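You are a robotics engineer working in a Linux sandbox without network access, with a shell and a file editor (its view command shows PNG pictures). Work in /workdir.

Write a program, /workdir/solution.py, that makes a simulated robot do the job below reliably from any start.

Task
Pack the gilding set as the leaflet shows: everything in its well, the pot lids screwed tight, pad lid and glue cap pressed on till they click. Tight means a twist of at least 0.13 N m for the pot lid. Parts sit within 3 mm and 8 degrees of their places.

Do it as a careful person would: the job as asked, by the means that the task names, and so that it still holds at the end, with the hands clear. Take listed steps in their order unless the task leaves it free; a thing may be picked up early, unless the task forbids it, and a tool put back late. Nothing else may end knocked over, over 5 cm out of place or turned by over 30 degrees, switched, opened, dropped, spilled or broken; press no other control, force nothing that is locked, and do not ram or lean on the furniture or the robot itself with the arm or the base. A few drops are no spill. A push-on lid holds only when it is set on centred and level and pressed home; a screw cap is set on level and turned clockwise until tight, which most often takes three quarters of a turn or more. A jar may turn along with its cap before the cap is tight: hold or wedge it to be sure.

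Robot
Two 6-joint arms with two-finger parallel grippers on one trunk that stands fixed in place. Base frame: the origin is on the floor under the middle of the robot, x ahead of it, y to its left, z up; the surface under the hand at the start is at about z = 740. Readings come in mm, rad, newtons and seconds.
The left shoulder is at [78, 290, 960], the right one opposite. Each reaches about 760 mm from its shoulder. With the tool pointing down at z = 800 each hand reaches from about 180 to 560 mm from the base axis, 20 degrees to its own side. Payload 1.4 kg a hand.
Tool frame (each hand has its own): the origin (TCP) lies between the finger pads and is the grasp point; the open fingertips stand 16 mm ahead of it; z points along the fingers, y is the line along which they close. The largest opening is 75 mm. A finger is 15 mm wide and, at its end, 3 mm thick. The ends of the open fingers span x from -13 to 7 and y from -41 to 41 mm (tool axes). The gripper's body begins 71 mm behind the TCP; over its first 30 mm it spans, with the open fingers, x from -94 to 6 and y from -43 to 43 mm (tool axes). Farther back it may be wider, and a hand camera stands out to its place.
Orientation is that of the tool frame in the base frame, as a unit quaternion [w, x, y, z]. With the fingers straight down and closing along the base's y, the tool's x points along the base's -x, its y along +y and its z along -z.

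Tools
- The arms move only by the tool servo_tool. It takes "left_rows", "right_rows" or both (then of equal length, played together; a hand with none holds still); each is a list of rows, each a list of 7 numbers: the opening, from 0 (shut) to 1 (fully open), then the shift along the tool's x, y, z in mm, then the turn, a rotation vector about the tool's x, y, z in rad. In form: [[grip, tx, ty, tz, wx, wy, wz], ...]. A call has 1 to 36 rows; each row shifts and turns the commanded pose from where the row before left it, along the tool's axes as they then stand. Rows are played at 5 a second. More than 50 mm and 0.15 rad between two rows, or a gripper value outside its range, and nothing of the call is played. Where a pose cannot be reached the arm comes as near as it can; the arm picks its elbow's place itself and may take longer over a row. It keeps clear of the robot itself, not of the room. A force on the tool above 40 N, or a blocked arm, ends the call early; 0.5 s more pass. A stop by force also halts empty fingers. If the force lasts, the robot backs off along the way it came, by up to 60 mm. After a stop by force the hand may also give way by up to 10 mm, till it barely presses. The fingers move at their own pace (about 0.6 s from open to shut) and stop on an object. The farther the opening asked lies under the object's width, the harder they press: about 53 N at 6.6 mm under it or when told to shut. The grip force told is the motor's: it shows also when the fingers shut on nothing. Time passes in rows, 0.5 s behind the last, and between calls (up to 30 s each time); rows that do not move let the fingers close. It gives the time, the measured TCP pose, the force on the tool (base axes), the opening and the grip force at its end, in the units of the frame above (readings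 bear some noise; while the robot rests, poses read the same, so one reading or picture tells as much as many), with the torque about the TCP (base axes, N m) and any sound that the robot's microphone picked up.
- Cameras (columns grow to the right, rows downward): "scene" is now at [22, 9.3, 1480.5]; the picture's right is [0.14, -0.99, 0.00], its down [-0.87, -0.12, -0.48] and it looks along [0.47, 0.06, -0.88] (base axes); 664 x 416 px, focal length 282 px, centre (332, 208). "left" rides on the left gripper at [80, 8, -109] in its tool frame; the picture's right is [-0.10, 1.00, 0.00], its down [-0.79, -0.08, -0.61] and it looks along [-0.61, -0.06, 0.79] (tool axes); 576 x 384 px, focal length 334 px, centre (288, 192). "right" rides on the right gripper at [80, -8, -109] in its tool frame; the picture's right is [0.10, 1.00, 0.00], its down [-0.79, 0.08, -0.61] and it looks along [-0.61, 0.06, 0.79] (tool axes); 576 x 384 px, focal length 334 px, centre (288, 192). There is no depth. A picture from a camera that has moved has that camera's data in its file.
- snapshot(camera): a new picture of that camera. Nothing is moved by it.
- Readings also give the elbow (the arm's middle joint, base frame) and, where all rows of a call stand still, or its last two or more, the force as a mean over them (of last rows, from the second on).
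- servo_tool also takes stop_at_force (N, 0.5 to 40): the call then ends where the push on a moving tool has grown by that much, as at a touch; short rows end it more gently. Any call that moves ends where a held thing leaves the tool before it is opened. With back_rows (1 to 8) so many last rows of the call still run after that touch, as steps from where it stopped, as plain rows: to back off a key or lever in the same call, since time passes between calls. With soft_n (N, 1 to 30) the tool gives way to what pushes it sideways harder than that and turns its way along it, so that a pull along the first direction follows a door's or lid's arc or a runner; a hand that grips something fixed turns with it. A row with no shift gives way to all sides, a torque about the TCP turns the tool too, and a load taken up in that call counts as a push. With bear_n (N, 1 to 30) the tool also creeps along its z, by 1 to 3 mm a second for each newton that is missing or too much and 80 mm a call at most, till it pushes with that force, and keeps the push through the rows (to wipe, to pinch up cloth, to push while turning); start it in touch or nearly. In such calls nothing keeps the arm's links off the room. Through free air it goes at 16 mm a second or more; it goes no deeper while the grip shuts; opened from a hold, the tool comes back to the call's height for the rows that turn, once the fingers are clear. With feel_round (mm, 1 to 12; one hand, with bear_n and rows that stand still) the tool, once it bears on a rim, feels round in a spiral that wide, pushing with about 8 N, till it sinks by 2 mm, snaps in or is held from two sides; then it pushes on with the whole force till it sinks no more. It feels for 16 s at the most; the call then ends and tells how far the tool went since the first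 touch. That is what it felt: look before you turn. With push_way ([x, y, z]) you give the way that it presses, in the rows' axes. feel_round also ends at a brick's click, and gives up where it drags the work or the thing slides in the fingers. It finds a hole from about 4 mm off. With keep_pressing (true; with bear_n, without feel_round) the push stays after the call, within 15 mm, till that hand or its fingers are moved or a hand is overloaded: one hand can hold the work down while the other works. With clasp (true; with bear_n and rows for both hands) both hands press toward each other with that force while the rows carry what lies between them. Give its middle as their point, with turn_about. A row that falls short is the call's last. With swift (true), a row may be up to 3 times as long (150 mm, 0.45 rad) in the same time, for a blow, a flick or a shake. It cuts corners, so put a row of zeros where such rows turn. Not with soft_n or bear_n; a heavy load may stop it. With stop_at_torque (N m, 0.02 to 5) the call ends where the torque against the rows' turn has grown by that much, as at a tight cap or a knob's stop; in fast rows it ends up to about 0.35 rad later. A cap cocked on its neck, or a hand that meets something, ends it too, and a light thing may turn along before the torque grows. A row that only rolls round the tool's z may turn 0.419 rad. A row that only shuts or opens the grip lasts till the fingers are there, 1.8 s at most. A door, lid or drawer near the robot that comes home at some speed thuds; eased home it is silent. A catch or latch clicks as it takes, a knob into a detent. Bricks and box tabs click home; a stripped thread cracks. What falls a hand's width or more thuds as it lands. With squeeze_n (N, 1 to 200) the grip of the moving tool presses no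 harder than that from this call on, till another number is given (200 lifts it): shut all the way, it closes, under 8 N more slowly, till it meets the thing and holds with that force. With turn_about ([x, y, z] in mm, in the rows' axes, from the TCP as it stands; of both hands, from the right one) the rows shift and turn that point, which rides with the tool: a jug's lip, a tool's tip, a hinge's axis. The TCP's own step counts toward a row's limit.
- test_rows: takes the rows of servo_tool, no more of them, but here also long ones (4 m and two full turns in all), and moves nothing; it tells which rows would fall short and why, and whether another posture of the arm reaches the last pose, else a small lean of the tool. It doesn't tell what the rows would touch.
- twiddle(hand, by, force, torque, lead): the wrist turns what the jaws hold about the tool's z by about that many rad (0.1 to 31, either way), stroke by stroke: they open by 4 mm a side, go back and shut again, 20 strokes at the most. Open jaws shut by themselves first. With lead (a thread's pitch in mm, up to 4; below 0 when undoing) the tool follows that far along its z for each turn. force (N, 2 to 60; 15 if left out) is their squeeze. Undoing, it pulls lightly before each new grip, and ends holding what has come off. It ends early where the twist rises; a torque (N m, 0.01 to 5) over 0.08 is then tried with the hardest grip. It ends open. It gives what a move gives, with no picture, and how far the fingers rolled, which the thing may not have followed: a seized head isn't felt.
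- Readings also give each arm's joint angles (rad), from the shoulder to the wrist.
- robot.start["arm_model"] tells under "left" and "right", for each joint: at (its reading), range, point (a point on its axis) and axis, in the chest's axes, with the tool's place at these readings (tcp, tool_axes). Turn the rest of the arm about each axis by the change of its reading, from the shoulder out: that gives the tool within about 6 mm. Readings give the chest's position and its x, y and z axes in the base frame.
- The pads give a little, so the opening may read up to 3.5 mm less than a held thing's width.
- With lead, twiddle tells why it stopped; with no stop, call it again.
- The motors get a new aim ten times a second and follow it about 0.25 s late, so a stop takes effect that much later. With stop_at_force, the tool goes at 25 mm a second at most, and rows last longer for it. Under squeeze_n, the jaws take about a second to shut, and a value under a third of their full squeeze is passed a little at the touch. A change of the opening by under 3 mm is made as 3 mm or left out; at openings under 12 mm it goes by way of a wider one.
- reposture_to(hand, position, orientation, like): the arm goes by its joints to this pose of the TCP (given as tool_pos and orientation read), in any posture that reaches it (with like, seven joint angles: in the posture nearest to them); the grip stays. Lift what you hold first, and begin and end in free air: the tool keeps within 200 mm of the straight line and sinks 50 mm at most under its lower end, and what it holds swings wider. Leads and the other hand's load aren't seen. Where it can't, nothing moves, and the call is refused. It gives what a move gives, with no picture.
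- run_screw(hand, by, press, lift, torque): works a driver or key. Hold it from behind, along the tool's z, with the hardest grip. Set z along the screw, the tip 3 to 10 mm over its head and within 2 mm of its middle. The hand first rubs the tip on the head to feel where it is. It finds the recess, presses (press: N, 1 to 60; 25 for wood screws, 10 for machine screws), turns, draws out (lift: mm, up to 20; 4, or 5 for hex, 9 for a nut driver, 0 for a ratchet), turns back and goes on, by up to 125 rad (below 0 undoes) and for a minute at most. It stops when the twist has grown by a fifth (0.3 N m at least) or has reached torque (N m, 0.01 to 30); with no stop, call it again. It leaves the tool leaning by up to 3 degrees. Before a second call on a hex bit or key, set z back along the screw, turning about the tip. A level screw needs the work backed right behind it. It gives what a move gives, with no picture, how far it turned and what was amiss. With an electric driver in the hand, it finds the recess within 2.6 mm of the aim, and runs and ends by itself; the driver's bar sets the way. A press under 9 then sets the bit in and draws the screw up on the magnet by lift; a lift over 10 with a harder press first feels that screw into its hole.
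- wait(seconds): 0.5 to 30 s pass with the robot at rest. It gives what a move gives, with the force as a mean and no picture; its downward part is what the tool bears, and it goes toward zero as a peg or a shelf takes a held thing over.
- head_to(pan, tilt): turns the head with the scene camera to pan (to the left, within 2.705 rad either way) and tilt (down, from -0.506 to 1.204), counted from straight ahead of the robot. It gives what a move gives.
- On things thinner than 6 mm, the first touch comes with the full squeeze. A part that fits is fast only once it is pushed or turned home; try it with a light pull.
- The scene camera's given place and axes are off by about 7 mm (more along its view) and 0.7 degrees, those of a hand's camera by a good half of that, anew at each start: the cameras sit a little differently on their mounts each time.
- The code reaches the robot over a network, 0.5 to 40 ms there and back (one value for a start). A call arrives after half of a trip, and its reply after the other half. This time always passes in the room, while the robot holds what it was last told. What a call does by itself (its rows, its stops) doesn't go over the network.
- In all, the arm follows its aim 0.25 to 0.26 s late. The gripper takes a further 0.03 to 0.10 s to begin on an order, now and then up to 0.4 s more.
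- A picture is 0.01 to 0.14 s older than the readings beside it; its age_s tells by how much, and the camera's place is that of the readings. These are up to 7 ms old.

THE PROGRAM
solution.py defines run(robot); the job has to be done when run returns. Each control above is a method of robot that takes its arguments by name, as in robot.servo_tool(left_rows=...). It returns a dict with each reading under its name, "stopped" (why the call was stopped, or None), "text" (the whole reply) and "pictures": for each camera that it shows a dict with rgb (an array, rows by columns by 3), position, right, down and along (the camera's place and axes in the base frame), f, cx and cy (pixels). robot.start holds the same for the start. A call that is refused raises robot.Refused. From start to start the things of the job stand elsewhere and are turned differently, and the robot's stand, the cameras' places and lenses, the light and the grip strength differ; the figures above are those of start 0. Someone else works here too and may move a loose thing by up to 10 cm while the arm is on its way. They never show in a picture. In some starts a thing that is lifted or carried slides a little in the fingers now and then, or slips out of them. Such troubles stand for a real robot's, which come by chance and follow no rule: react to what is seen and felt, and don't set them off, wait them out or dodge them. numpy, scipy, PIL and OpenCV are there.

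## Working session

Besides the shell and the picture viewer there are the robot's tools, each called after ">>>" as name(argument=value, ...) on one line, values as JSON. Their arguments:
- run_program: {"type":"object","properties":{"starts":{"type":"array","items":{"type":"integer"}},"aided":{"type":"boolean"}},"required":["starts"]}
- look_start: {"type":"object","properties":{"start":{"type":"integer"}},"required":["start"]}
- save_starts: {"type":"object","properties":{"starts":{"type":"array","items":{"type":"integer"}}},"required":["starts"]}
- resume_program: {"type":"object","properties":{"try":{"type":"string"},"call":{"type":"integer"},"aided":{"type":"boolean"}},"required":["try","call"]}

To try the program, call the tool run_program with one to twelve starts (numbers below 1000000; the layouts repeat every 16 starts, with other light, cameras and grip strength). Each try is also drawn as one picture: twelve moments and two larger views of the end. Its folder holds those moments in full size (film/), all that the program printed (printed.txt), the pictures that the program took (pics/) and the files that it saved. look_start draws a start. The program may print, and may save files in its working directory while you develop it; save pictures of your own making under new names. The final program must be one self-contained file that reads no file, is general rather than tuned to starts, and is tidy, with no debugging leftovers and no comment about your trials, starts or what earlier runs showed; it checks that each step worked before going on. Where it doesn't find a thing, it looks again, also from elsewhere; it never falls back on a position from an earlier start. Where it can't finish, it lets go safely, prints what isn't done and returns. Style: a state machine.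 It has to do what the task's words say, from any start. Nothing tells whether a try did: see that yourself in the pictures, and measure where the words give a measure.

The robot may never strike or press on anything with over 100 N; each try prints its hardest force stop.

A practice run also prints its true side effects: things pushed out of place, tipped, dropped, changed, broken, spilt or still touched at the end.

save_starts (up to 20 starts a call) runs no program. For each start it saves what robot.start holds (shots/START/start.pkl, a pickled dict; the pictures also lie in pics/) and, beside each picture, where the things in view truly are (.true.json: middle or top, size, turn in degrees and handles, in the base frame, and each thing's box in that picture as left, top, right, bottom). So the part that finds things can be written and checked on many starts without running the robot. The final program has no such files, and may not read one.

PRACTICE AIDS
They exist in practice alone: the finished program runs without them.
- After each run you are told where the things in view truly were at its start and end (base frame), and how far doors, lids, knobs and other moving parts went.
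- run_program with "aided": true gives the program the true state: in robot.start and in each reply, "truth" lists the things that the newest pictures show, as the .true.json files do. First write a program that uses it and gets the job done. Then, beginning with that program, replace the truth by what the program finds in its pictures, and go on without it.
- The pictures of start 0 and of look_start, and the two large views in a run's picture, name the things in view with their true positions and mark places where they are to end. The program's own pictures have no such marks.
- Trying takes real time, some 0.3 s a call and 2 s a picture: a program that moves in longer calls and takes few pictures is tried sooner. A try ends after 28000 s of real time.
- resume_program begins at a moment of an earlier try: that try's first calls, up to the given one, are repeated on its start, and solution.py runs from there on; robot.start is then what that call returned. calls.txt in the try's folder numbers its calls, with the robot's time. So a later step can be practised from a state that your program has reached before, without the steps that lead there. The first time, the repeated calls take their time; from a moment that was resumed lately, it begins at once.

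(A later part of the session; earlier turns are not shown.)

```bash
cd /workdir && wc -l src/*.py dev/*.py && cat src/p1_geometry.py
```

```text
   212 src/p1_geometry.py
   386 src/p2_vision.py
   175 src/p3_parts.py
   120 src/p4_room.py
   162 src/p4b_finding.py
   207 src/p5_arm.py
   113 src/p6_planning.py
   182 src/p7_bench.py
    16 dev/acc.py
    35 dev/ba.py
    37 dev/ba2.py
    85 dev/base.py
     6 dev/build.py
    22 dev/conv6.py
    35 dev/data.py
    24 dev/det.py
    19 dev/det2.py
    14 dev/detrep.py
    16 dev/dims.py
     7 dev/em.py
    21 dev/em2.py
    26 dev/em3.py
    41 dev/em4.py
    24 dev/fing.py
    70 dev/fing2.py
    13 dev/fits.py
    21 dev/gather.py
    18 dev/lag.py
    10 dev/lag2.py
    21 dev/leaf.py
     9 dev/mont.py
    37 dev/opt.py
    26 dev/ov.py
    26 dev/potev.py
    53 dev/potopt.py
  1557 dev/prog.py
    41 dev/rec.py
    18 dev/rect.py
     4 dev/show.py
    22 dev/stats.py
    21 dev/t1.py
    84 dev/traycal.py
    14 dev/wb.py
    17 dev/x_e1.py
    25 dev/x_e2.py
    11 dev/x_e3.py
    39 dev/x_e4.py
    20 dev/x_e5.py
    14 dev/x_e6.py
    16 dev/x_e7.py
    15 dev/x_e8.py
    19 dev/x_s2.py
    16 dev/x_survey.py
   166 dev/xlib.py
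  4408 total
"""Packs the gilding set as its leaflet shows.

Lengths are in mm, angles in rad.  Poses are 4x4 matrices in a world frame that is tied to the tray and lies
close to the robot's base frame.  A part's own frame has its origin in the middle of its underside, z up.
"""
import enum
import functools
import itertools
from dataclasses import dataclass

import cv2
import numpy as np
from numpy.linalg import inv, norm
from scipy.ndimage import gaussian_filter1d, maximum_filter1d
from scipy.optimize import least_squares
from scipy.spatial import ConvexHull
from scipy.spatial.transform import Rotation

# ---------------------------------------------------------------------------------------------- geometry

UP = np.array([0.0, 0.0, 1.0])
FINGERS_DOWN = np.diag([-1.0, 1.0, -1.0, 1.0])


def frame(rotation=np.eye(3), origin=(0, 0, 0)):
    pose = np.eye(4)
    pose[:3, :3] = rotation
    pose[:3, 3] = origin
    return pose


def shift(x=0.0, y=0.0, z=0.0):
    return frame(origin=(x, y, z))


def spin(axis, angle):
    """Turn about x, y or z (axis 0, 1, 2); an array of angles gives a stack of poses."""
    angle = np.asarray(angle, float)
    pose = np.zeros(angle.shape + (4, 4))
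    i, j = (axis + 1) % 3, (axis + 2) % 3
    pose[..., axis, axis] = pose[..., 3, 3] = 1
    pose[..., i, i] = pose[..., j, j] = np.cos(angle)
    pose[..., j, i] = np.sin(angle)
    pose[..., i, j] = -np.sin(angle)
    return pose


def from_vector(vector):
    """Pose from a shift (first three numbers) and a rotation vector (last three)."""
    return frame(cv2.Rodrigues(np.array(vector[3:], float))[0], vector[:3])


def rotation_vector(pose):
    return Rotation.from_matrix(pose[..., :3, :3]).as_rotvec()


def gap(a, b):
    """Shift and turn, in world axes, that take pose a to pose b."""
    turn = rotation_vector(b[..., :3, :3] @ np.swapaxes(a[..., :3, :3], -1, -2))
    return np.concatenate([b[..., :3, 3] - a[..., :3, 3], turn], -1)


def nudged(pose, vector):
    """The pose shifted, and turned about its own origin, in world axes."""
    moved = np.array(pose)
    moved[..., :3, :3] = from_vector(vector)[:3, :3] @ pose[..., :3, :3]
    moved[..., :3, 3] += vector[:3]
    return moved


def between(start, end, stride, turn):
    """Poses from one to another, the last included, in steps no longer than a stride and a turn."""
    way = gap(start, end)
    count = int(max(norm(way[:3]) / stride, norm(way[3:]) / turn)) + 1
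    return [nudged(start, way * (i + 1) / count) for i in range(count)]


def raised(pose, height):
    return shift(z=height) @ pose


def apply(pose, points):
    return np.asarray(points, float) @ np.swapaxes(pose[..., :3, :3], -1, -2) + pose[..., None, :3, 3]


def place_of(pose, point):
    return pose[..., :3, :3] @ np.asarray(point, float) + pose[..., :3, 3]


def unit(vectors):
    return vectors / (norm(vectors, axis=-1, keepdims=True) + 1e-12)


def wrap(angle, period=2 * np.pi):
    return (angle + period / 2) % period - period / 2


def heading(pose):
    return np.arctan2(pose[1, 0], pose[0, 0])


def lean(pose):
    return np.arccos(np.clip(pose[2, 2], -1, 1))


def upright(x, y, z, yaw=0.0):
    return shift(x, y, z) @ spin(2, yaw)


# -------------------------------------------------------------------------------------------- kinematics

SIDES = {"left": 1, "right": -1}
SHOULDER = np.array([60.0, 300.0, 960.0])
SHOULDER_OUT, UPPER_ARM, FOREARM, WRIST, ELBOW_BEND = 20.0, 264.0, 252.2, 73.9, 0.2402
TOOL_OFFSET = np.array([44.0, 0.0, 166.4])
JOINT_STIFFNESS = np.array([80.0, 80.0, 80.0, 10.0, 10.0, 10.0])
JOINT_RANGE = np.array([[-2.58, 3.01], [-1.53, 2.05], [0.04, 3.05], [-1.535, 1.535], [0.04, 3.10], [-2.059, 2.059]])


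def link_frames(side, joints):
    """Frames of the six links and of the tool."""
    q = np.moveaxis(np.asarray(joints), -1, 0)
    steps = (shift(*SHOULDER * [1, side, 1]) @ spin(2, -side * q[0]),
             shift(x=SHOULDER_OUT) @ spin(1, q[1]),
             shift(z=UPPER_ARM) @ spin(1, q[2] - ELBOW_BEND),
             shift(z=FOREARM) @ spin(1, q[3] + ELBOW_BEND),
             shift(z=WRIST) @ spin(0, -side * (q[4] - np.pi / 2)),
             spin(2, -side * q[5]),
             shift(*TOOL_OFFSET))
    return list(itertools.accumulate(steps, np.matmul))


def solve_joints(side, tool):
    """Joint angles for tool poses, and the reach that is left over."""
    wrist = place_of(tool, -TOOL_OFFSET) - SHOULDER * [1, side, 1]
    azimuth = np.arctan2(wrist[..., 1], wrist[..., 0])
    local = spin(2, -azimuth) @ tool
    yaw = np.arcsin(np.clip(local[..., 1, 2], -1, 1))
    pitch = np.arctan2(local[..., 0, 2], local[..., 2, 2]) % (2 * np.pi)
    out = np.hypot(wrist[..., 0], wrist[..., 1]) - SHOULDER_OUT - WRIST * np.sin(pitch)
    rise = wrist[..., 2] - WRIST * np.cos(pitch)
    span = np.hypot(out, rise)
    elbow = np.arccos(np.clip((span ** 2 - UPPER_ARM ** 2 - FOREARM ** 2) / (2 * UPPER_ARM * FOREARM), -1, 1))
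    shoulder = np.arctan2(out, rise) - np.arctan2(FOREARM * np.sin(elbow), UPPER_ARM + FOREARM * np.cos(elbow))
    rest = spin(0, yaw) @ spin(1, -pitch) @ local
    roll = np.arctan2(rest[..., 1, 0], rest[..., 0, 0])
    joints = np.stack([-side * azimuth, shoulder, elbow + ELBOW_BEND, pitch - shoulder - elbow - ELBOW_BEND,
                       np.pi / 2 + side * yaw, -side * roll], -1)
    return joints, UPPER_ARM + FOREARM - span


def joint_torques(side, joints, point, wrench):
    """What the joints must give (N m) for a force (N) and a torque (N m) at a point of the tool."""
    poses = link_frames(side, joints + 1e-4 * np.eye(7, 6))[-1] @ shift(*point)
    return gap(poses[6], poses[:6]) * [10, 10, 10, 1e4, 1e4, 1e4] @ wrench


def gravity_torques(side, joints):
    """Rough weight on the shoulder, the elbow and the two wrist joints (N m)."""
    links = link_frames(side, joints)
    loads = [(mass, place_of(link, centre)) for link, mass, centre in
             zip(links[1:6], (1.4, 1.0, 0.45, 0.4, 0.75), ((0, 0, 130), (0, 0, 125), (0, 0, 55), (0, 0, 10), (5, 0, 75)))]
    axes = (links[1][..., :3, 1], links[2][..., :3, 1], links[3][..., :3, 1], -side * links[4][..., :3, 0])
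    return np.stack([sum((np.cross(centre - links[i + 1][..., :3, 3], -UP) * axis).sum(-1) * mass * 9.81e-3
                         for mass, centre in loads[i:]) for i, axis in enumerate(axes)], -1)


class ArmErrors:
    """Learns how the true tool pose differs from the one that the motors report."""

    SPREAD = np.concatenate([np.radians([2.0, 1.0, 1.5, 2.5, 2.5, 2.5]),  # joint offsets
                             np.radians([0.08, 0.15, 0.5, 0.5]),           # sag under weight
                             np.radians([0.2, 0.2]),                       # play taken up by weight
                             np.radians([0.12, 0.08, 0.08, 0.12]),         # play taken up by motion
                             [12, 12, 6], np.radians([0.4, 0.6, 0.5]),     # the arm's foot
                             [0.8, 0.8, 0.8], np.radians([0.15, 0.15, 0.15])])  # the tool
    SCATTER = np.array([0.6, 0.6, 0.4, 0.002, 0.002, 0.002])

    def __init__(self, side):
        self.side = side
        self.weights = np.zeros(len(self.SPREAD))
        self.samples = []

    def _model(self, weights, joints, torques, play):
        p = weights * self.SPREAD
        q = joints + p[:6]
        q[..., 1:5] += p[6:10] * (torques - [10, 5.3, 0, 0])
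        q[..., 3:5] += p[10:12] * np.tanh(torques[..., 2:] / 0.06)
        q[..., [0, 3, 4, 5]] += p[12:16] * play[..., [0, 3, 4, 5]]
        foot = shift(*SHOULDER * [1, self.side, 1])
        return foot @ from_vector(p[16:22]) @ inv(foot) @ link_frames(self.side, q)[-1] @ from_vector(p[22:28])

    def true_pose(self, reported, play=np.zeros(6)):
        joints = solve_joints(self.side, reported)[0]
        nominal = link_frames(self.side, joints)[-1]
        return self._model(self.weights, joints, gravity_torques(self.side, joints), play) @ inv(nominal) @ reported

    def reported_pose(self, true, play=np.zeros(6)):
        reported = true
        for _ in range(4):
            reported = reported @ inv(self.true_pose(reported, play)) @ true
        return reported

    def learn(self, reported, play, true):
        joints = solve_joints(self.side, reported)[0]
        self.samples.append((joints, gravity_torques(self.side, joints), play.copy(), true))
        joints, torques, plays, poses = (np.array(column) for column in zip(*self.samples))

        def misfit(weights):
            return np.append(gap(self._model(weights, joints, torques, plays), poses) / self.SCATTER, weights)

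        self.weights = least_squares(misfit, self.weights, loss="soft_l1", f_scale=3, max_nfev=6).x
```

```bash
cd /workdir && cat src/p2_vision.py src/p3_parts.py
```

```text
# ------------------------------------------------------------------------------------------------ pictures

def ramp(value, low, high):
    return np.clip((value - low) / (high - low), 0, 1)


def colour_maps(rgb, level):
    """For each colour of the set, how well each pixel of a white-balanced picture matches it (0 to 1)."""
    smooth = cv2.GaussianBlur(rgb, (0, 0), 0.7) + 6
    red, green, blue = np.log(smooth).transpose(2, 0, 1)
    red, blue = red - green, blue - green
    light = smooth.mean(2) / level
    return {
        "purple": ramp(blue, 0.25, 0.4) * ramp(red, 0.1, 0.2) * ramp(blue - red, -0.05, 0.05),
        "magenta": ramp(red, 0.42, 0.6) * ramp(blue, 0.15, 0.3) * ramp(red - blue, -0.1, 0.02),
        "gold": ramp(blue, -0.41, -0.5) * ramp(blue + 1.5 * red, 0.02, -0.06) * ramp(red, 0.08, 0.15),
        "blue": ramp(blue, 0.2, 0.4) * ramp(red, 0.26, 0.19) * ramp(red, -0.27, -0.18),
        "green": ramp(red, -0.06, -0.2) * ramp(blue, 0, -0.12),
        "sky": ramp(red, -0.06, -0.18) * ramp(blue, 0.04, 0.14),
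        "red": ramp(red, 0.2, 0.4) * ramp(blue, 0.15, 0.05) * ramp(red + 1.2 * blue, 0.08, 0.26),
        "brown": ramp(red, 0.24, 0.3) * ramp(blue, -0.18, -0.26) * ramp(blue + 1.5 * red, -0.03, 0.04) * ramp(light, 0.8, 0.65),
        "black": ramp(light, 0.62, 0.25) * ramp(abs(red), 0.36, 0.26),
        "wood": ramp(blue - red, -0.22, -0.4),
    }


class View:
    """A picture with its camera's pose; `covered` marks the pixels that the gripper hides."""

    def __init__(self, picture, pose, balance=np.ones(3), covered=None):
        self.rgb = picture["rgb"].astype(np.float32) * balance.astype(np.float32)
        self.pose = pose
        self.focal = picture["f"]
        self.centre = np.array([picture["cx"], picture["cy"]]) - 0.5
        self.maps = colour_maps(self.rgb, np.percentile(self.rgb[::4, ::4].mean(2), 75) + 6)
        self.open = np.ones(self.rgb.shape[:2], np.float32) if covered is None else (~covered).astype(np.float32)

    def edge_maps(self):
        """For eight directions of an edge's normal, how much such an edge shows at or near each pixel (0 to 1)."""
        smooth = cv2.GaussianBlur(self.rgb, (0, 0), 0.8)
        across, down = (cv2.Sobel(smooth, -1, *order, scale=0.125) for order in ((1, 0), (0, 1)))
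        whole = (across ** 2 + down ** 2).mean(2) + 1e-3
        maps = []
        for angle in np.arange(8) * np.pi / 8:
            share = (cv2.addWeighted(across, np.cos(angle), down, np.sin(angle), 0) ** 2).mean(2) / whole
            edges = ramp(whole ** 0.5, 1.5, 6) * ramp(share, 0.7, 0.92) * self.open
            maps.append(cv2.GaussianBlur(edges.astype(np.float32), (0, 0), 1.2))
        return np.array(maps)

    def project(self, points):
        local = (points - self.pose[:3, 3]) @ self.pose[:3, :3]
        return local[..., :2] / np.maximum(local[..., 2:], 5) * self.focal + self.centre

    def rays(self, pixels):
        flat = (np.asarray(pixels, float) - self.centre) / self.focal
        return np.concatenate([flat, np.ones_like(flat[..., :1])], -1) @ self.pose[:3, :3].T

    def on_level(self, pixels, height):
        """Where the pixels' rays meet a level plane."""
        rays = self.rays(pixels)
        return self.pose[:3, 3] + rays * (height - self.pose[2, 3]) / np.minimum(rays[..., 2:], -0.02)


def camera_pose(picture):
    axes = np.array([picture["right"], picture["down"], picture["along"]]).T
    return frame(Rotation.from_matrix(axes).as_matrix(), picture["position"])


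def sample(image, pixels):
    """Image values at pixels (any array shape ending in 2); zero outside."""
    flat = np.asarray(pixels, np.float32).reshape(-1, 2)
    padded = np.pad(flat, ((0, -len(flat) % 256 + 256), (0, 0))).reshape(-1, 256, 2)
    values = cv2.remap(image, padded, None, cv2.INTER_LINEAR).reshape((-1,) + image.shape[2:])
    return values[:len(flat)].reshape(np.shape(pixels)[:-1] + image.shape[2:])


@dataclass
class Outline:
    """Points on a model's edges, their directions, their outer sides, and the rule by which each is looked for."""
    points: np.ndarray
    tangents: np.ndarray
    outward: np.ndarray
    rules: np.ndarray

    @staticmethod
    def join(outlines):
        return Outline(*(np.concatenate([getattr(o, name) for o in outlines])
                         for name in ("points", "tangents", "outward", "rules")))

    def where(self, keep):
        return Outline(self.points[keep], self.tangents[keep], self.outward[keep], self.rules[keep])


def trace(corners, rule, spacing, outward, closed=True):
    """Outline along a polyline; `outward` gives the outer side for points and tangents."""
    corners = np.asarray(corners, float)
    if closed:
        corners = np.vstack([corners, corners[:1]])
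    steps = np.diff(corners, axis=0)
    run = np.append(0, np.cumsum(norm(steps, axis=1)))
    count = max(int(run[-1] / spacing), 3)
    at = (np.arange(count) + 0.5) * run[-1] / count
    leg = np.searchsorted(run, at) - 1
    tangents = unit(steps[leg])
    points = corners[leg] + tangents * (at - run[leg])[:, None]
    return Outline(points, tangents, outward(points, tangents), np.full(count, rule, dtype="U12"))


def flat_trace(corners, rule, spacing, sign=1):
    """Outline round a level, counter-clockwise polygon; the colour lies inside, or outside for sign -1."""
    return trace(corners, rule, spacing, lambda points, tangents: sign * np.cross(tangents, UP))


STEP = 0.5
SIDE_STEPS = 4
EDGE_FLOOR = 2.5
TINTS = {"magenta": (0.8, -0.8, 0), "gold": (0.4, 1.0, -1.4), "blue": (-0.6, 0, 0.6), "green": (-1, 1, 0)}


def sides_of(values):
    """Values a little inside and a little outside of each place on the search lines."""
    return values[:, :-2 * SIDE_STEPS], values[:, 2 * SIDE_STEPS:]


def change(values, width=0.75, order=1):
    """Slope (or bend) per pixel along the search lines, from inside to outside."""
    return gaussian_filter1d(values, width / STEP, axis=1, order=order)[:, SIDE_STEPS:-SIDE_STEPS] / STEP ** order


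def edge_strength(view, rule, lines, pixels_per_mm):
    """How much each place on the search lines looks like the sort of edge that the rule names."""
    colour = sample(view.rgb, lines)
    light = colour.mean(2)
    if rule in ("rim", "neck"):
        width = 1.2 if rule == "rim" else max(1.1, 0.9 * pixels_per_mm)
        return 1.1 * width ** 2 * np.maximum(-change(colour.min(2), width, 2), 0)
    if rule == "finger":
        return np.maximum(change(light), 0) * (sides_of(light)[0] < 95)
    if rule == "light":
        inside, outside = sides_of(light + 6)
        return np.maximum(-change(light), 0) * ramp(inside / outside, 1.15, 1.5)
    contrast = np.sqrt((change(colour) ** 2).mean(2))
    if rule == "any":
        return contrast
    inside, outside = sides_of(sample(view.maps[{"tray": "purple", "brim": "black"}.get(rule, rule)], lines))
    if rule == "tray":
        return np.maximum(-change(light), 0) * (inside > 0.5)
    if rule == "black":
        return np.maximum(change(light), 0) * np.minimum(2 * inside, 1)
    if rule == "brim":
        return contrast * np.minimum(2 * inside, 1)
    if rule == "wood":
        return 120 * np.maximum(change(np.log(colour + 6) @ np.float32([-1, 0, 1])), 0) * inside * (1 - outside)
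    if rule in TINTS:
        return 120 * np.maximum(-change(np.log(colour + 6) @ np.float32(TINTS[rule])), 0) * np.minimum(3 * inside, 1)
    return contrast * np.clip(3 * (inside - outside), 0, 1)


def edge_profiles(view, pose, outline, reach):
    """Edge strength across each outline point, `reach` pixels to both sides."""
    points = apply(pose, outline.points)
    pixels = view.project(points)
    along = unit(view.project(points + 0.2 * outline.tangents @ pose[:3, :3].T) - pixels)
    normals = along[:, ::-1] * [1, -1]
    outward = view.project(points + 0.2 * outline.outward @ pose[:3, :3].T) - pixels
    normals *= np.where((outward * normals).sum(1) < 0, -1, 1)[:, None]
    count = int(reach / STEP) + 1
    offsets = np.arange(-count - SIDE_STEPS, count + SIDE_STEPS + 1) * STEP
    lines = pixels[:, None] + normals[:, None] * offsets[:, None]
    strength = np.zeros((len(points), 2 * count + 1))
    for rule in set(outline.rules):
        rows = outline.rules == rule
        strength[rows] = edge_strength(view, rule, lines[rows], view.focal / norm(pose[:3, 3] - view.pose[:3, 3]))
    seen = np.logical_and(*sides_of(sample(view.open, lines) > 0.99))
    return pixels, normals, offsets[SIDE_STEPS:-SIDE_STEPS], strength * seen, seen[:, count]


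def match_edges(view, pose, outline, reach):
    """The image edge that belongs to each outline point: pixels, normals, weights, and which points are in sight."""
    pixels, normals, offsets, strength, seen = edge_profiles(view, pose, outline, reach)
    peaks = (strength[:, 1:-1] >= strength[:, :-2]) & (strength[:, 1:-1] > strength[:, 2:])
    rating = np.sqrt(strength[:, 1:-1]) * peaks * np.exp(-0.5 * (offsets[1:-1] / reach) ** 2)
    best = rating.argmax(1) + 1
    rows = np.arange(len(best))
    before, peak, after = (strength[rows, best + k] for k in (-1, 0, 1))
    fine = np.clip(0.5 * (before - after) / np.minimum(before - 2 * peak + after, -1e-6), -0.5, 0.5)
    weights = np.clip(peak / EDGE_FLOOR - 1, 0, 1) * (rating.max(1) > 0)
    return pixels + normals * (offsets[best] + fine * STEP)[:, None], normals, weights, seen


@dataclass
class Fit:
    pose: np.ndarray
    share: float
    count: float
    spread: np.ndarray


def fit_pose(views, pose, outline_in, reaches, spread, prior=None, pivot=(0, 0, 0)):
    """Moves a model till its outline lies on the pictures' edges.

    `spread` is how far the pose may stray from `prior`, as a shift of the pivot and a turn about it in world axes.
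    The result tells which share of the outline in sight found an edge, and how well the pose is pinned down.
    """
    to_pivot = shift(*pivot)
    prior = (pose if prior is None else prior) @ to_pivot
    stiffness = np.diag(np.asarray(spread, float) ** -2) if np.ndim(spread) == 1 else inv(spread)
    for reach in reaches:
        found = []
        for view in views:
            outline = outline_in(view, pose)
            found.append((view, outline.points, *match_edges(view, pose, outline, reach)))
        for _ in range(3):
            centre = pose @ to_pivot
            normal, pull = stiffness.copy(), stiffness @ gap(centre, prior)
            agreeing = in_sight = 0
            for view, points, targets, normals, weights, seen in found:
                world = apply(pose, points)
                local = (world - view.pose[:3, 3]) @ view.pose[:3, :3]
                depth = np.maximum(local[:, 2:], 5)
                misfit = ((targets - view.project(world)) * normals).sum(1)
                slope = np.hstack([normals, -(normals * local[:, :2]).sum(1, keepdims=True) / depth]) * view.focal / depth
                slope = slope @ view.pose[:3, :3].T
                jacobian = np.hstack([slope, np.cross(world - centre[:3, 3], slope)])
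                scale = max(0.45, reach / 4)
                trust = weights / (1 + (misfit / scale) ** 2) / (1.6 * scale) ** 2
                normal += jacobian.T @ (jacobian * trust[:, None])
                pull += jacobian.T @ (misfit * trust)
                agreeing += (weights * (abs(misfit) < 1.0)).sum()
                in_sight += seen.sum()
            pose = nudged(centre, np.linalg.solve(normal, pull)) @ inv(to_pivot)
    return Fit(pose, agreeing / max(in_sight, 1), agreeing, np.sqrt(np.diag(inv(normal))))


# ----------------------------------------------------------------------------------- the gripper in its picture

CAMERA_AXIS = np.array([-0.6093, -0.0598, 0.7907])
CAMERA_RIGHT = np.array([-0.0976, 0.9952, 0.0])
CAMERA_PLACE = np.array([80.0, 8.0, -109.5])
FINGER_EDGES = (  # of the left gripper when shut: which finger, which way its outer side faces along y, corners
    (1, 1, [(3.3, 24.96, -68.8), (4.25, 24.35, -52.4), (5.7, 22.37, -48.2), (5.5, 7.5, -12.4), (5.4, 2.68, 15.0)]),
    (1, -1, [(-46.9, 1.94, -31.3), (-34.7, 1.11, -18.0), (-18.1, 0.0, 0.6), (-5.4, 0.0, 14.8), (4.7, 0.09, 15.1)]),
    (-1, -1, [(5.75, -24.97, -61.9), (5.8, -24.9, -54.4), (5.8, -7.29, -12.5), (5.6, -2.64, 14.7)]),
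    (-1, 1, [(-56.1, -2.65, -41.3), (-37.5, -1.34, -20.9), (-17.9, -0.05, 1.0), (-5.4, 0.0, 14.8), (4.8, -0.11, 15.0)]))


def nominal_mount(side):
    """The hand camera's pose in the tool frame, as built."""
    along, right = unit(CAMERA_AXIS * [1, side, 1]), CAMERA_RIGHT * [side, 1, 1]
    right = unit(right - along * (right @ along))
    return frame(np.array([right, np.cross(along, right), along]).T, CAMERA_PLACE * [1, side, 1])


def finger_corners(side, opening):
    return [(finger * side, facing * side, (np.array(corners) + [0, finger * opening / 2, 0]) * [1, side, 1])
            for finger, facing, corners in FINGER_EDGES]


def finger_outline(side, opening):
    return Outline.join([trace(corners, "finger", 1.5, lambda points, _: np.tile([0.0, facing, 0.0], (len(points), 1)), False)
                         for _, facing, corners in finger_corners(side, opening)])


def measure_mount(side, shots):
    """Where the camera really sits, from the fingers' outline in (picture, opening) pairs."""
    mount = nominal_mount(side)
    views = {View(picture, mount): finger_outline(side, opening) for picture, opening in shots}
    fits = [fit_pose(views, shift(x, 0, z), lambda view, _: views[view], (24, 14, 8, 4, 2, 2), [4, 4, 4, 0.004, 0.004, 0.004],
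                     np.eye(4), CAMERA_PLACE * [1, side, 1]) for x, z in ((0, 0), (4, -3), (-4, 3), (3, 4), (-3, -4))]
    best = max(fits, key=lambda fit: fit.count)
    return inv(best.pose) @ mount, best.share


def gripper_cover(picture, side, mount, opening):
    """The pixels that the gripper hides."""
    covered = np.zeros(picture["rgb"].shape[:2], np.uint8)

    def fill(points):
        local = apply(inv(mount), points)
        pixels = local[:, :2] / np.maximum(local[:, 2:], 5) * picture["f"] + [picture["cx"] - 0.5, picture["cy"] - 0.5]
        cv2.fillPoly(covered, [np.round(pixels).astype(np.int32)], 1)

    edges = finger_corners(side, opening)
    for (finger, _, outer), (_, _, inner) in (edges[:2], edges[2:]):
        root = finger * (opening / 2 + np.array([3.0, 25.0]))
        fill(np.vstack([outer, inner[::-1], [(-75, root[0], -70), (-60, root[1], -75)]]))
    fill([(6, y, z) for y, z in ((-66, -61), (66, -61), (66, -100), (-66, -100))])
    return cv2.dilate(covered, np.ones((3, 3), np.uint8)) > 0


# ------------------------------------------------------------------------------------------------ the tray

TABLE_TOP, BOARD_TOP, TRAY_TOP = 740.0, 751.0, 768.0
TRAY_SIZE = (290.0, 150.0)
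TRAY_FACE = (285.64, 144.93)
BOARD_SIZE, BOARD_CENTRE = (740.0, 310.0), (0.0, -35.0)
POT_WELLS = (-102.5, -34.17, 34.17, 102.5)
LABEL_ROW, LABEL_SIZE = 14.3, (24.0, 7.0)
WELLS = {  # middle (to the right, to the back) and size; one number is a diameter
    **{f"pot {i}": ((u, 40.15), (37.4, 37.4)) for i, u in enumerate(POT_WELLS)},
    "sponge 0": ((-122.57, -35.23), (18.3, 52.5)), "sponge 1": ((-88.41, -35.23), (18.3, 52.5)),
    "pad": ((-44.19, -35.23), (36.5, 36.5)), "star": ((2.01, -35.23), (25.33, 25.33)),
    "heart": ((42.19, -35.23), (25.33, 25.33)), "dropper": ((82.39, -35.23), (25.23,)), "brush": ((122.58, -35.23), (27.23,))}


def rectangle(width, depth, z=0.0, rounding=0.0):
    corners = [(sx * (width / 2 - rounding) + rounding * np.cos(a), sy * (depth / 2 - rounding) + rounding * np.sin(a), z)
               for k, (sx, sy) in enumerate(((1, 1), (-1, 1), (-1, -1), (1, -1)))
               for a in (k + np.linspace(0, 1, 4 if rounding else 1)) * np.pi / 2]
    return np.array(corners)


def circle(radius, z=0.0, corners=40):
    angles = np.linspace(0, 2 * np.pi, corners, endpoint=False)
    return np.column_stack([radius * np.cos(angles), radius * np.sin(angles), np.full(corners, z)])


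def well_rim(name):
    centre, size = WELLS[name]
    return (rectangle(*size) if len(size) == 2 else circle(size[0] / 2)) + [*centre, 0]


TRAY_OUTLINE = Outline.join([flat_trace(rectangle(*TRAY_FACE, z=-0.2), "tray", 4)]
                            + [flat_trace(well_rim(name), "tray", 2.5, -1) for name in WELLS])


def board_outline(eye):
    """The board's silhouette for an eye; both are given in the tray's frame."""
    corners = rectangle(*BOARD_SIZE) + [*BOARD_CENTRE, 0]
    sides = []
    for start, end in zip(corners, np.roll(corners, -1, 0)):
        outward = unit(np.cross(end - start, UP))
        level = (TABLE_TOP if (eye - start) @ outward > 0 else BOARD_TOP) - TRAY_TOP
        sides.append(trace([start + level * UP, end + level * UP], "wood", 5, lambda points, _: points * 0 + outward, False))
    return Outline.join(sides)


def tray_plan():
    """The tray's top at one pixel per mm, with 200 mm of margin: 1 on bright purple, else -1."""
    plan = np.full((550, 690), -1, np.float32)
    for corners, value in [(rectangle(*TRAY_FACE), 1)] + [(well_rim(name), -1) for name in WELLS if name != "pad"]:
        cv2.fillPoly(plan, [np.round(corners[:, :2] + [345, 275]).astype(np.int32)], value)
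    return cv2.GaussianBlur(plan, (0, 0), 2)


def bright_purple(view):
    vivid = (view.rgb[..., 2] - view.rgb[..., 1]) * (view.maps["purple"] > 0.5)
    return vivid > 0.6 * np.percentile(vivid[vivid > 0], 80) if (vivid > 0).sum() > 50 else np.zeros(vivid.shape, bool)


def aim_at_tray(view, tray):
    """The camera pose, turned by up to 9 degrees, under which the tray's plan best matches the picture."""
    rows, columns = np.mgrid[4:view.rgb.shape[0]:8, 4:view.rgb.shape[1]:8]
    votes = ((bright_purple(view) * 2.0 - 1) * view.open)[rows, columns].ravel()
    rays = view.rays(np.column_stack([columns.ravel(), rows.ravel()])) @ view.pose[:3, :3]
    plan = tray_plan()

    def rating(pose):
        local = inv(tray) @ pose
        directions = rays @ local[:3, :3].T
        hits = local[:2, 3] - directions[:, :2] * local[2, 3] / np.minimum(directions[:, 2:], -0.05)
        return votes @ plan[np.clip(hits[:, 1] + 275, 0, 549).astype(int), np.clip(hits[:, 0] + 345, 0, 689).astype(int)]

    angles = np.radians(np.arange(-9, 9.1, 1.0))
    return max((view.pose @ from_vector([0, 0, 0, a, b, c]) for a in angles for b in angles for c in np.radians([-4, 0, 4])),
               key=rating)


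def find_tray(view):
    """The tray's pose (x to the right, y to the back, origin on its top) from the scene camera, or None."""
    count, labels, stats, _ = cv2.connectedComponentsWithStats((view.maps["purple"] > 0.5).astype(np.uint8))
    for label in np.argsort(-stats[1:, cv2.CC_STAT_AREA])[:3] + 1:
        rows, columns = np.nonzero(labels == label)
        points = view.on_level(np.column_stack([columns, rows]), TRAY_TOP)[:, :2].astype(np.float32)
        centre, size, angle = cv2.minAreaRect(points)
        if abs(max(size) - TRAY_SIZE[0]) < 30 and abs(min(size) - TRAY_SIZE[1]) < 25:
            yaw = np.radians(angle) + (np.pi / 2 if size[0] < size[1] else 0)
            fits = [fit_pose([view], upright(*centre, TRAY_TOP, yaw + turn), lambda *_: TRAY_OUTLINE, (3, 2, 1.5, 1.5),
                             [10, 10, 10, 0.012, 0.012, 0.05]) for turn in (0, np.pi)]
            best = max(fits, key=lambda fit: fit.share)
            if best.share > 0.5:
                return best.pose
    return None


# ----------------------------------------------------------------------------------------------- the parts

class Solid:
    """A convex piece of a part.  Its colour names the rule by which its silhouette is looked for."""

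    def __init__(self, corners, colour=None, clear=False):
        self.corners, self.colour, self.clear = corners, colour, clear
        self.planes = np.unique(ConvexHull(corners).equations.round(4), axis=0)

    def silhouette(self, eye, spacing):
        middle = self.corners.mean(0)
        along = unit(middle - eye)
        across = unit(np.cross(along, [0.6, 0.8, 0.01]))
        rays = self.corners - eye
        flat = rays @ np.array([across, np.cross(along, across)]).T / (rays @ along)[:, None]
        rim = self.corners[cv2.convexHull((1000 * flat).astype(np.float32), returnPoints=False)[:, 0]]
        return trace(rim, self.colour, spacing, lambda points, tangents: unit(np.cross(tangents, points - eye)))

    def hides(self, points, eye, behind=False):
        """Whether the solid lies before the points as seen from the eye, or also behind them."""
        height = points @ self.planes[:, :3].T + self.planes[:, 3] + 0.25
        climb = (eye - points) @ self.planes[:, :3].T
        crossing = -height / np.where(abs(climb) < 1e-9, 1e-9, climb)
        enter = np.where(climb < 0, crossing, -np.inf).max(1)
        return np.where(climb >= 0, crossing, np.inf).min(1) > (enter if behind else np.maximum(enter, 0))


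def block(width, depth, bottom, top, rounding=0.0, bevel=0.0):
    levels = [(bottom, bevel), (bottom + bevel, 0), (top - bevel, 0), (top, bevel)] if bevel else [(bottom, 0), (top, 0)]
    return np.vstack([rectangle(width - 2 * cut, depth - 2 * cut, z, max(rounding - cut, 0)) for z, cut in levels])


def turned(*profile):
    return np.vstack([circle(radius, z, 28) for radius, z in profile])


def ring(radius, z, colour, upward):
    """The edge of a band round a turned part; `upward` is 1 if the colour lies below it, -1 if above."""
    return trace(circle(radius, z), colour, 1.5, lambda points, _: np.tile(upward * UP, (len(points), 1)))


def star_shape(radius, z):
    angles = np.pi / 2 + np.arange(10) * np.pi / 5
    return np.column_stack([np.cos(angles), np.sin(angles), np.zeros(10)]) * np.tile([radius, 0.42 * radius], 5)[:, None] + [0, 0, z]


def heart_shape(scale, offset, z):
    t = -np.linspace(0, 2 * np.pi, 48, endpoint=False)
    y = 13 * np.cos(t) - 5 * np.cos(2 * t) - 2 * np.cos(3 * t) - np.cos(4 * t)
    return np.column_stack([16 * np.sin(t) ** 3 * scale, y * scale + offset, np.full(len(t), z)])


ROUND = 24


@dataclass(eq=False)
class Kind:
    """A sort of part: its shape, its looks and where it may be gripped."""
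    name: str
    symmetry: int          # how often it repeats in a turn
    body: Solid            # the room that it takes
    solids: list           # pieces whose silhouettes show
    marks: list            # further edges that show
    colour: str            # the colour by which it is spotted ...
    patch: np.ndarray      # ... and the corners of the piece that has it
    width: float           # between the fingers
    grip_heights: tuple    # of the fingertips over its underside

    def __post_init__(self):
        self.size = np.ptp(self.body.corners, axis=0)
        self.middle = np.array([0, 0, self.size[2] / 2])

    def outline(self, view, pose):
        """The edges that a camera can see of the part."""
        eye = place_of(inv(pose), view.pose[:3, 3])
        spacing = max(1.5, 2.5 * norm(eye) / view.focal)
        outlines = []
        for solid in self.solids:
            outline = solid.silhouette(eye, spacing)
            for other in self.solids:
                if other is not solid and other.clear == solid.clear:
                    outline = outline.where(~other.hides(outline.points, eye, other.colour == solid.colour))
            outlines.append(outline)
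        for mark in self.marks:
            seen = np.arange(len(mark.points)) % round(spacing / 1.5) == 0
            for solid in self.solids:
                seen &= solid.clear | ~solid.hides(mark.points, eye)
            outlines.append(mark.where(seen))
        return Outline.join(outlines)

    def patch_in(self, view, pose):
        """The convex outline of the coloured piece in a picture; a single point if it is hidden."""
        points = self.patch
        if self.colour in ("red", "sky") and len(self.solids) > 1:
            eye = place_of(inv(pose), view.pose[:3, 3])
            seen = ~np.any([solid.hides(points, eye) for solid in self.solids], axis=0)
            points = points[seen] if seen.any() else points[:1]
        return cv2.convexHull(view.project(apply(pose, points)).astype(np.float32))


def pot_kind(colour):
    flakes = [block(31, 31, 3, 18.4, 1.2, 1.2), turned((14.2, 15), (14.2, 25.2))]
    glass = [block(35.8, 35.8, 0, 21, 2.2, 1.5), turned((15.3, 15), (15.3, 30))]
    return Kind(f"{colour} pot", 4, Solid(np.vstack([block(36, 36, 0, 21, 2), circle(15.5, 30, 12)])),
                [Solid(piece, colour) for piece in flakes] + [Solid(piece, "any", True) for piece in glass],
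                [flat_trace(circle(16.1, 25), "neck", 1.5)], colour, np.vstack(flakes), 36, (15, 7))


def sponge_kind(name, width):
    foam = block(51, width - 0.25, 0, 24.25, 1.5, 1)
    return Kind(name, 2, Solid(block(51, width, 0, 25)), [Solid(foam, "black")], [], "black", foam, width, (15,))


POT_COLOURS = ("magenta", "gold", "blue", "green")
PINCHED_SPONGE = sponge_kind("pinched sponge", 11)
LID_SHAPE = turned((18.45, 0), (18.45, 10.45), (17.65, 11.25))
PAD_SHAPES = [block(34.5, 34.5, 0, 9.6, 1.5, 1), block(31.75, 31.75, 5, 14, 2)]
STAMP_SHAPE = block(23.6, 23.6, 0, 41.6, 1.5, 1)
HANDLE_SHAPE = turned((11.8, 0), (12.8, 1), (12.8, 15), (12.8, 28.7))
CAP_SHAPE = turned((7.75, 0), (7.75, 20.9), (6.75, 21.9))
KINDS = {kind.name: kind for kind in [
    *map(pot_kind, POT_COLOURS),
    sponge_kind("sponge", 17),
    Kind("lid", ROUND, Solid(turned((19, 0), (19, 11))), [Solid(LID_SHAPE, "black")],
         [flat_trace(circle(18.8, 9.75), "brim", 1.5)], "black", LID_SHAPE, 38, (3,)),
    Kind("pad", 4, Solid(np.vstack([block(35, 35, 0, 10), rectangle(27, 27, 19)])),
         [Solid(piece, "black") for piece in PAD_SHAPES] + [Solid(block(26, 26, 14, 18, 1), "any")],
         [], "black", np.vstack(PAD_SHAPES), 35, (5.5, 3)),
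    Kind("pad lid", 4, Solid(block(35, 35, 0, 12)), [],
         [flat_trace(rectangle(34.25, 34.25, 1, 3), "rim", 1.5), flat_trace(rectangle(34, 34, 11.5, 3), "rim", 1.5)],
         "clear", rectangle(34, 34, 11.5), 35, (3,)),
    Kind("star", 1, Solid(block(24, 24, 0, 42)), [Solid(STAMP_SHAPE, "any")],
         [flat_trace(star_shape(10.4, 41.6), "black", 1.5)], "black", star_shape(8.5, 41.6), 24, (25, 16)),
    Kind("heart", 1, Solid(block(24, 24, 0, 42)), [Solid(STAMP_SHAPE, "any")],
         [flat_trace(heart_shape(0.59, 1, 41.6), "light", 1.5)], "brown", STAMP_SHAPE, 24, (25, 16)),
    Kind("brush", ROUND, Solid(turned((13, 0), (15, 55), (12, 63))),
         [Solid(HANDLE_SHAPE, "red"), Solid(turned((12.8, 29), (12.8, 42.25)), "any"),
          Solid(turned((14, 42.25), (15.25, 55.1), (14.5, 58), (12.5, 61), (3, 63)), "any")],
         [ring(12.8, 29, "red", 1)], "red", HANDLE_SHAPE, 27, (24,)),
    Kind("dropper", ROUND, Solid(turned((12, 0), (12, 38), (2, 60))),
         [Solid(turned((11.1, 0), (12.1, 1), (12.1, 38), (7.25, 43)), "any"), Solid(turned((6, 43), (6, 47), (1.5, 59.6)), "any")],
         [ring(12.1, 31.1, "sky", -1), ring(12.1, 36.4, "sky", 1)], "sky", turned((12.1, 31.1), (12.1, 36.4)), 24, (22,)),
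    Kind("cap", ROUND, Solid(turned((8, 0), (8, 22))), [Solid(CAP_SHAPE, "sky")], [], "sky", CAP_SHAPE, 16, (5,))]}
COUNTS = {name: {"lid": 4, "sponge": 2}.get(name, 1) for name in KINDS}


@dataclass(eq=False)
class Part:
    kind: Kind
    pose: np.ndarray

    @property
    def middle(self):
        return place_of(self.pose, self.kind.middle)

    @property
    def corners(self):
        return apply(self.pose, self.kind.body.corners)

    def covers(self, eye, ray):
        """Whether a ray meets the part."""
        far, eye = apply(inv(self.pose), [eye + 2000 * ray, eye])
        return self.kind.body.hides(far[None], eye)[0]


def in_sight(outline, pose, view, parts):
    """The piece of an outline that none of the parts hides."""
    for part in parts:
        local = inv(part.pose)
        grown = apply(local @ pose, outline.points) - part.kind.middle
        eye = place_of(local, view.pose[:3, 3]) - part.kind.middle
        outline = outline.where(~part.kind.body.hides(0.93 * grown + part.kind.middle, 0.93 * eye + part.kind.middle))
    return outline
```

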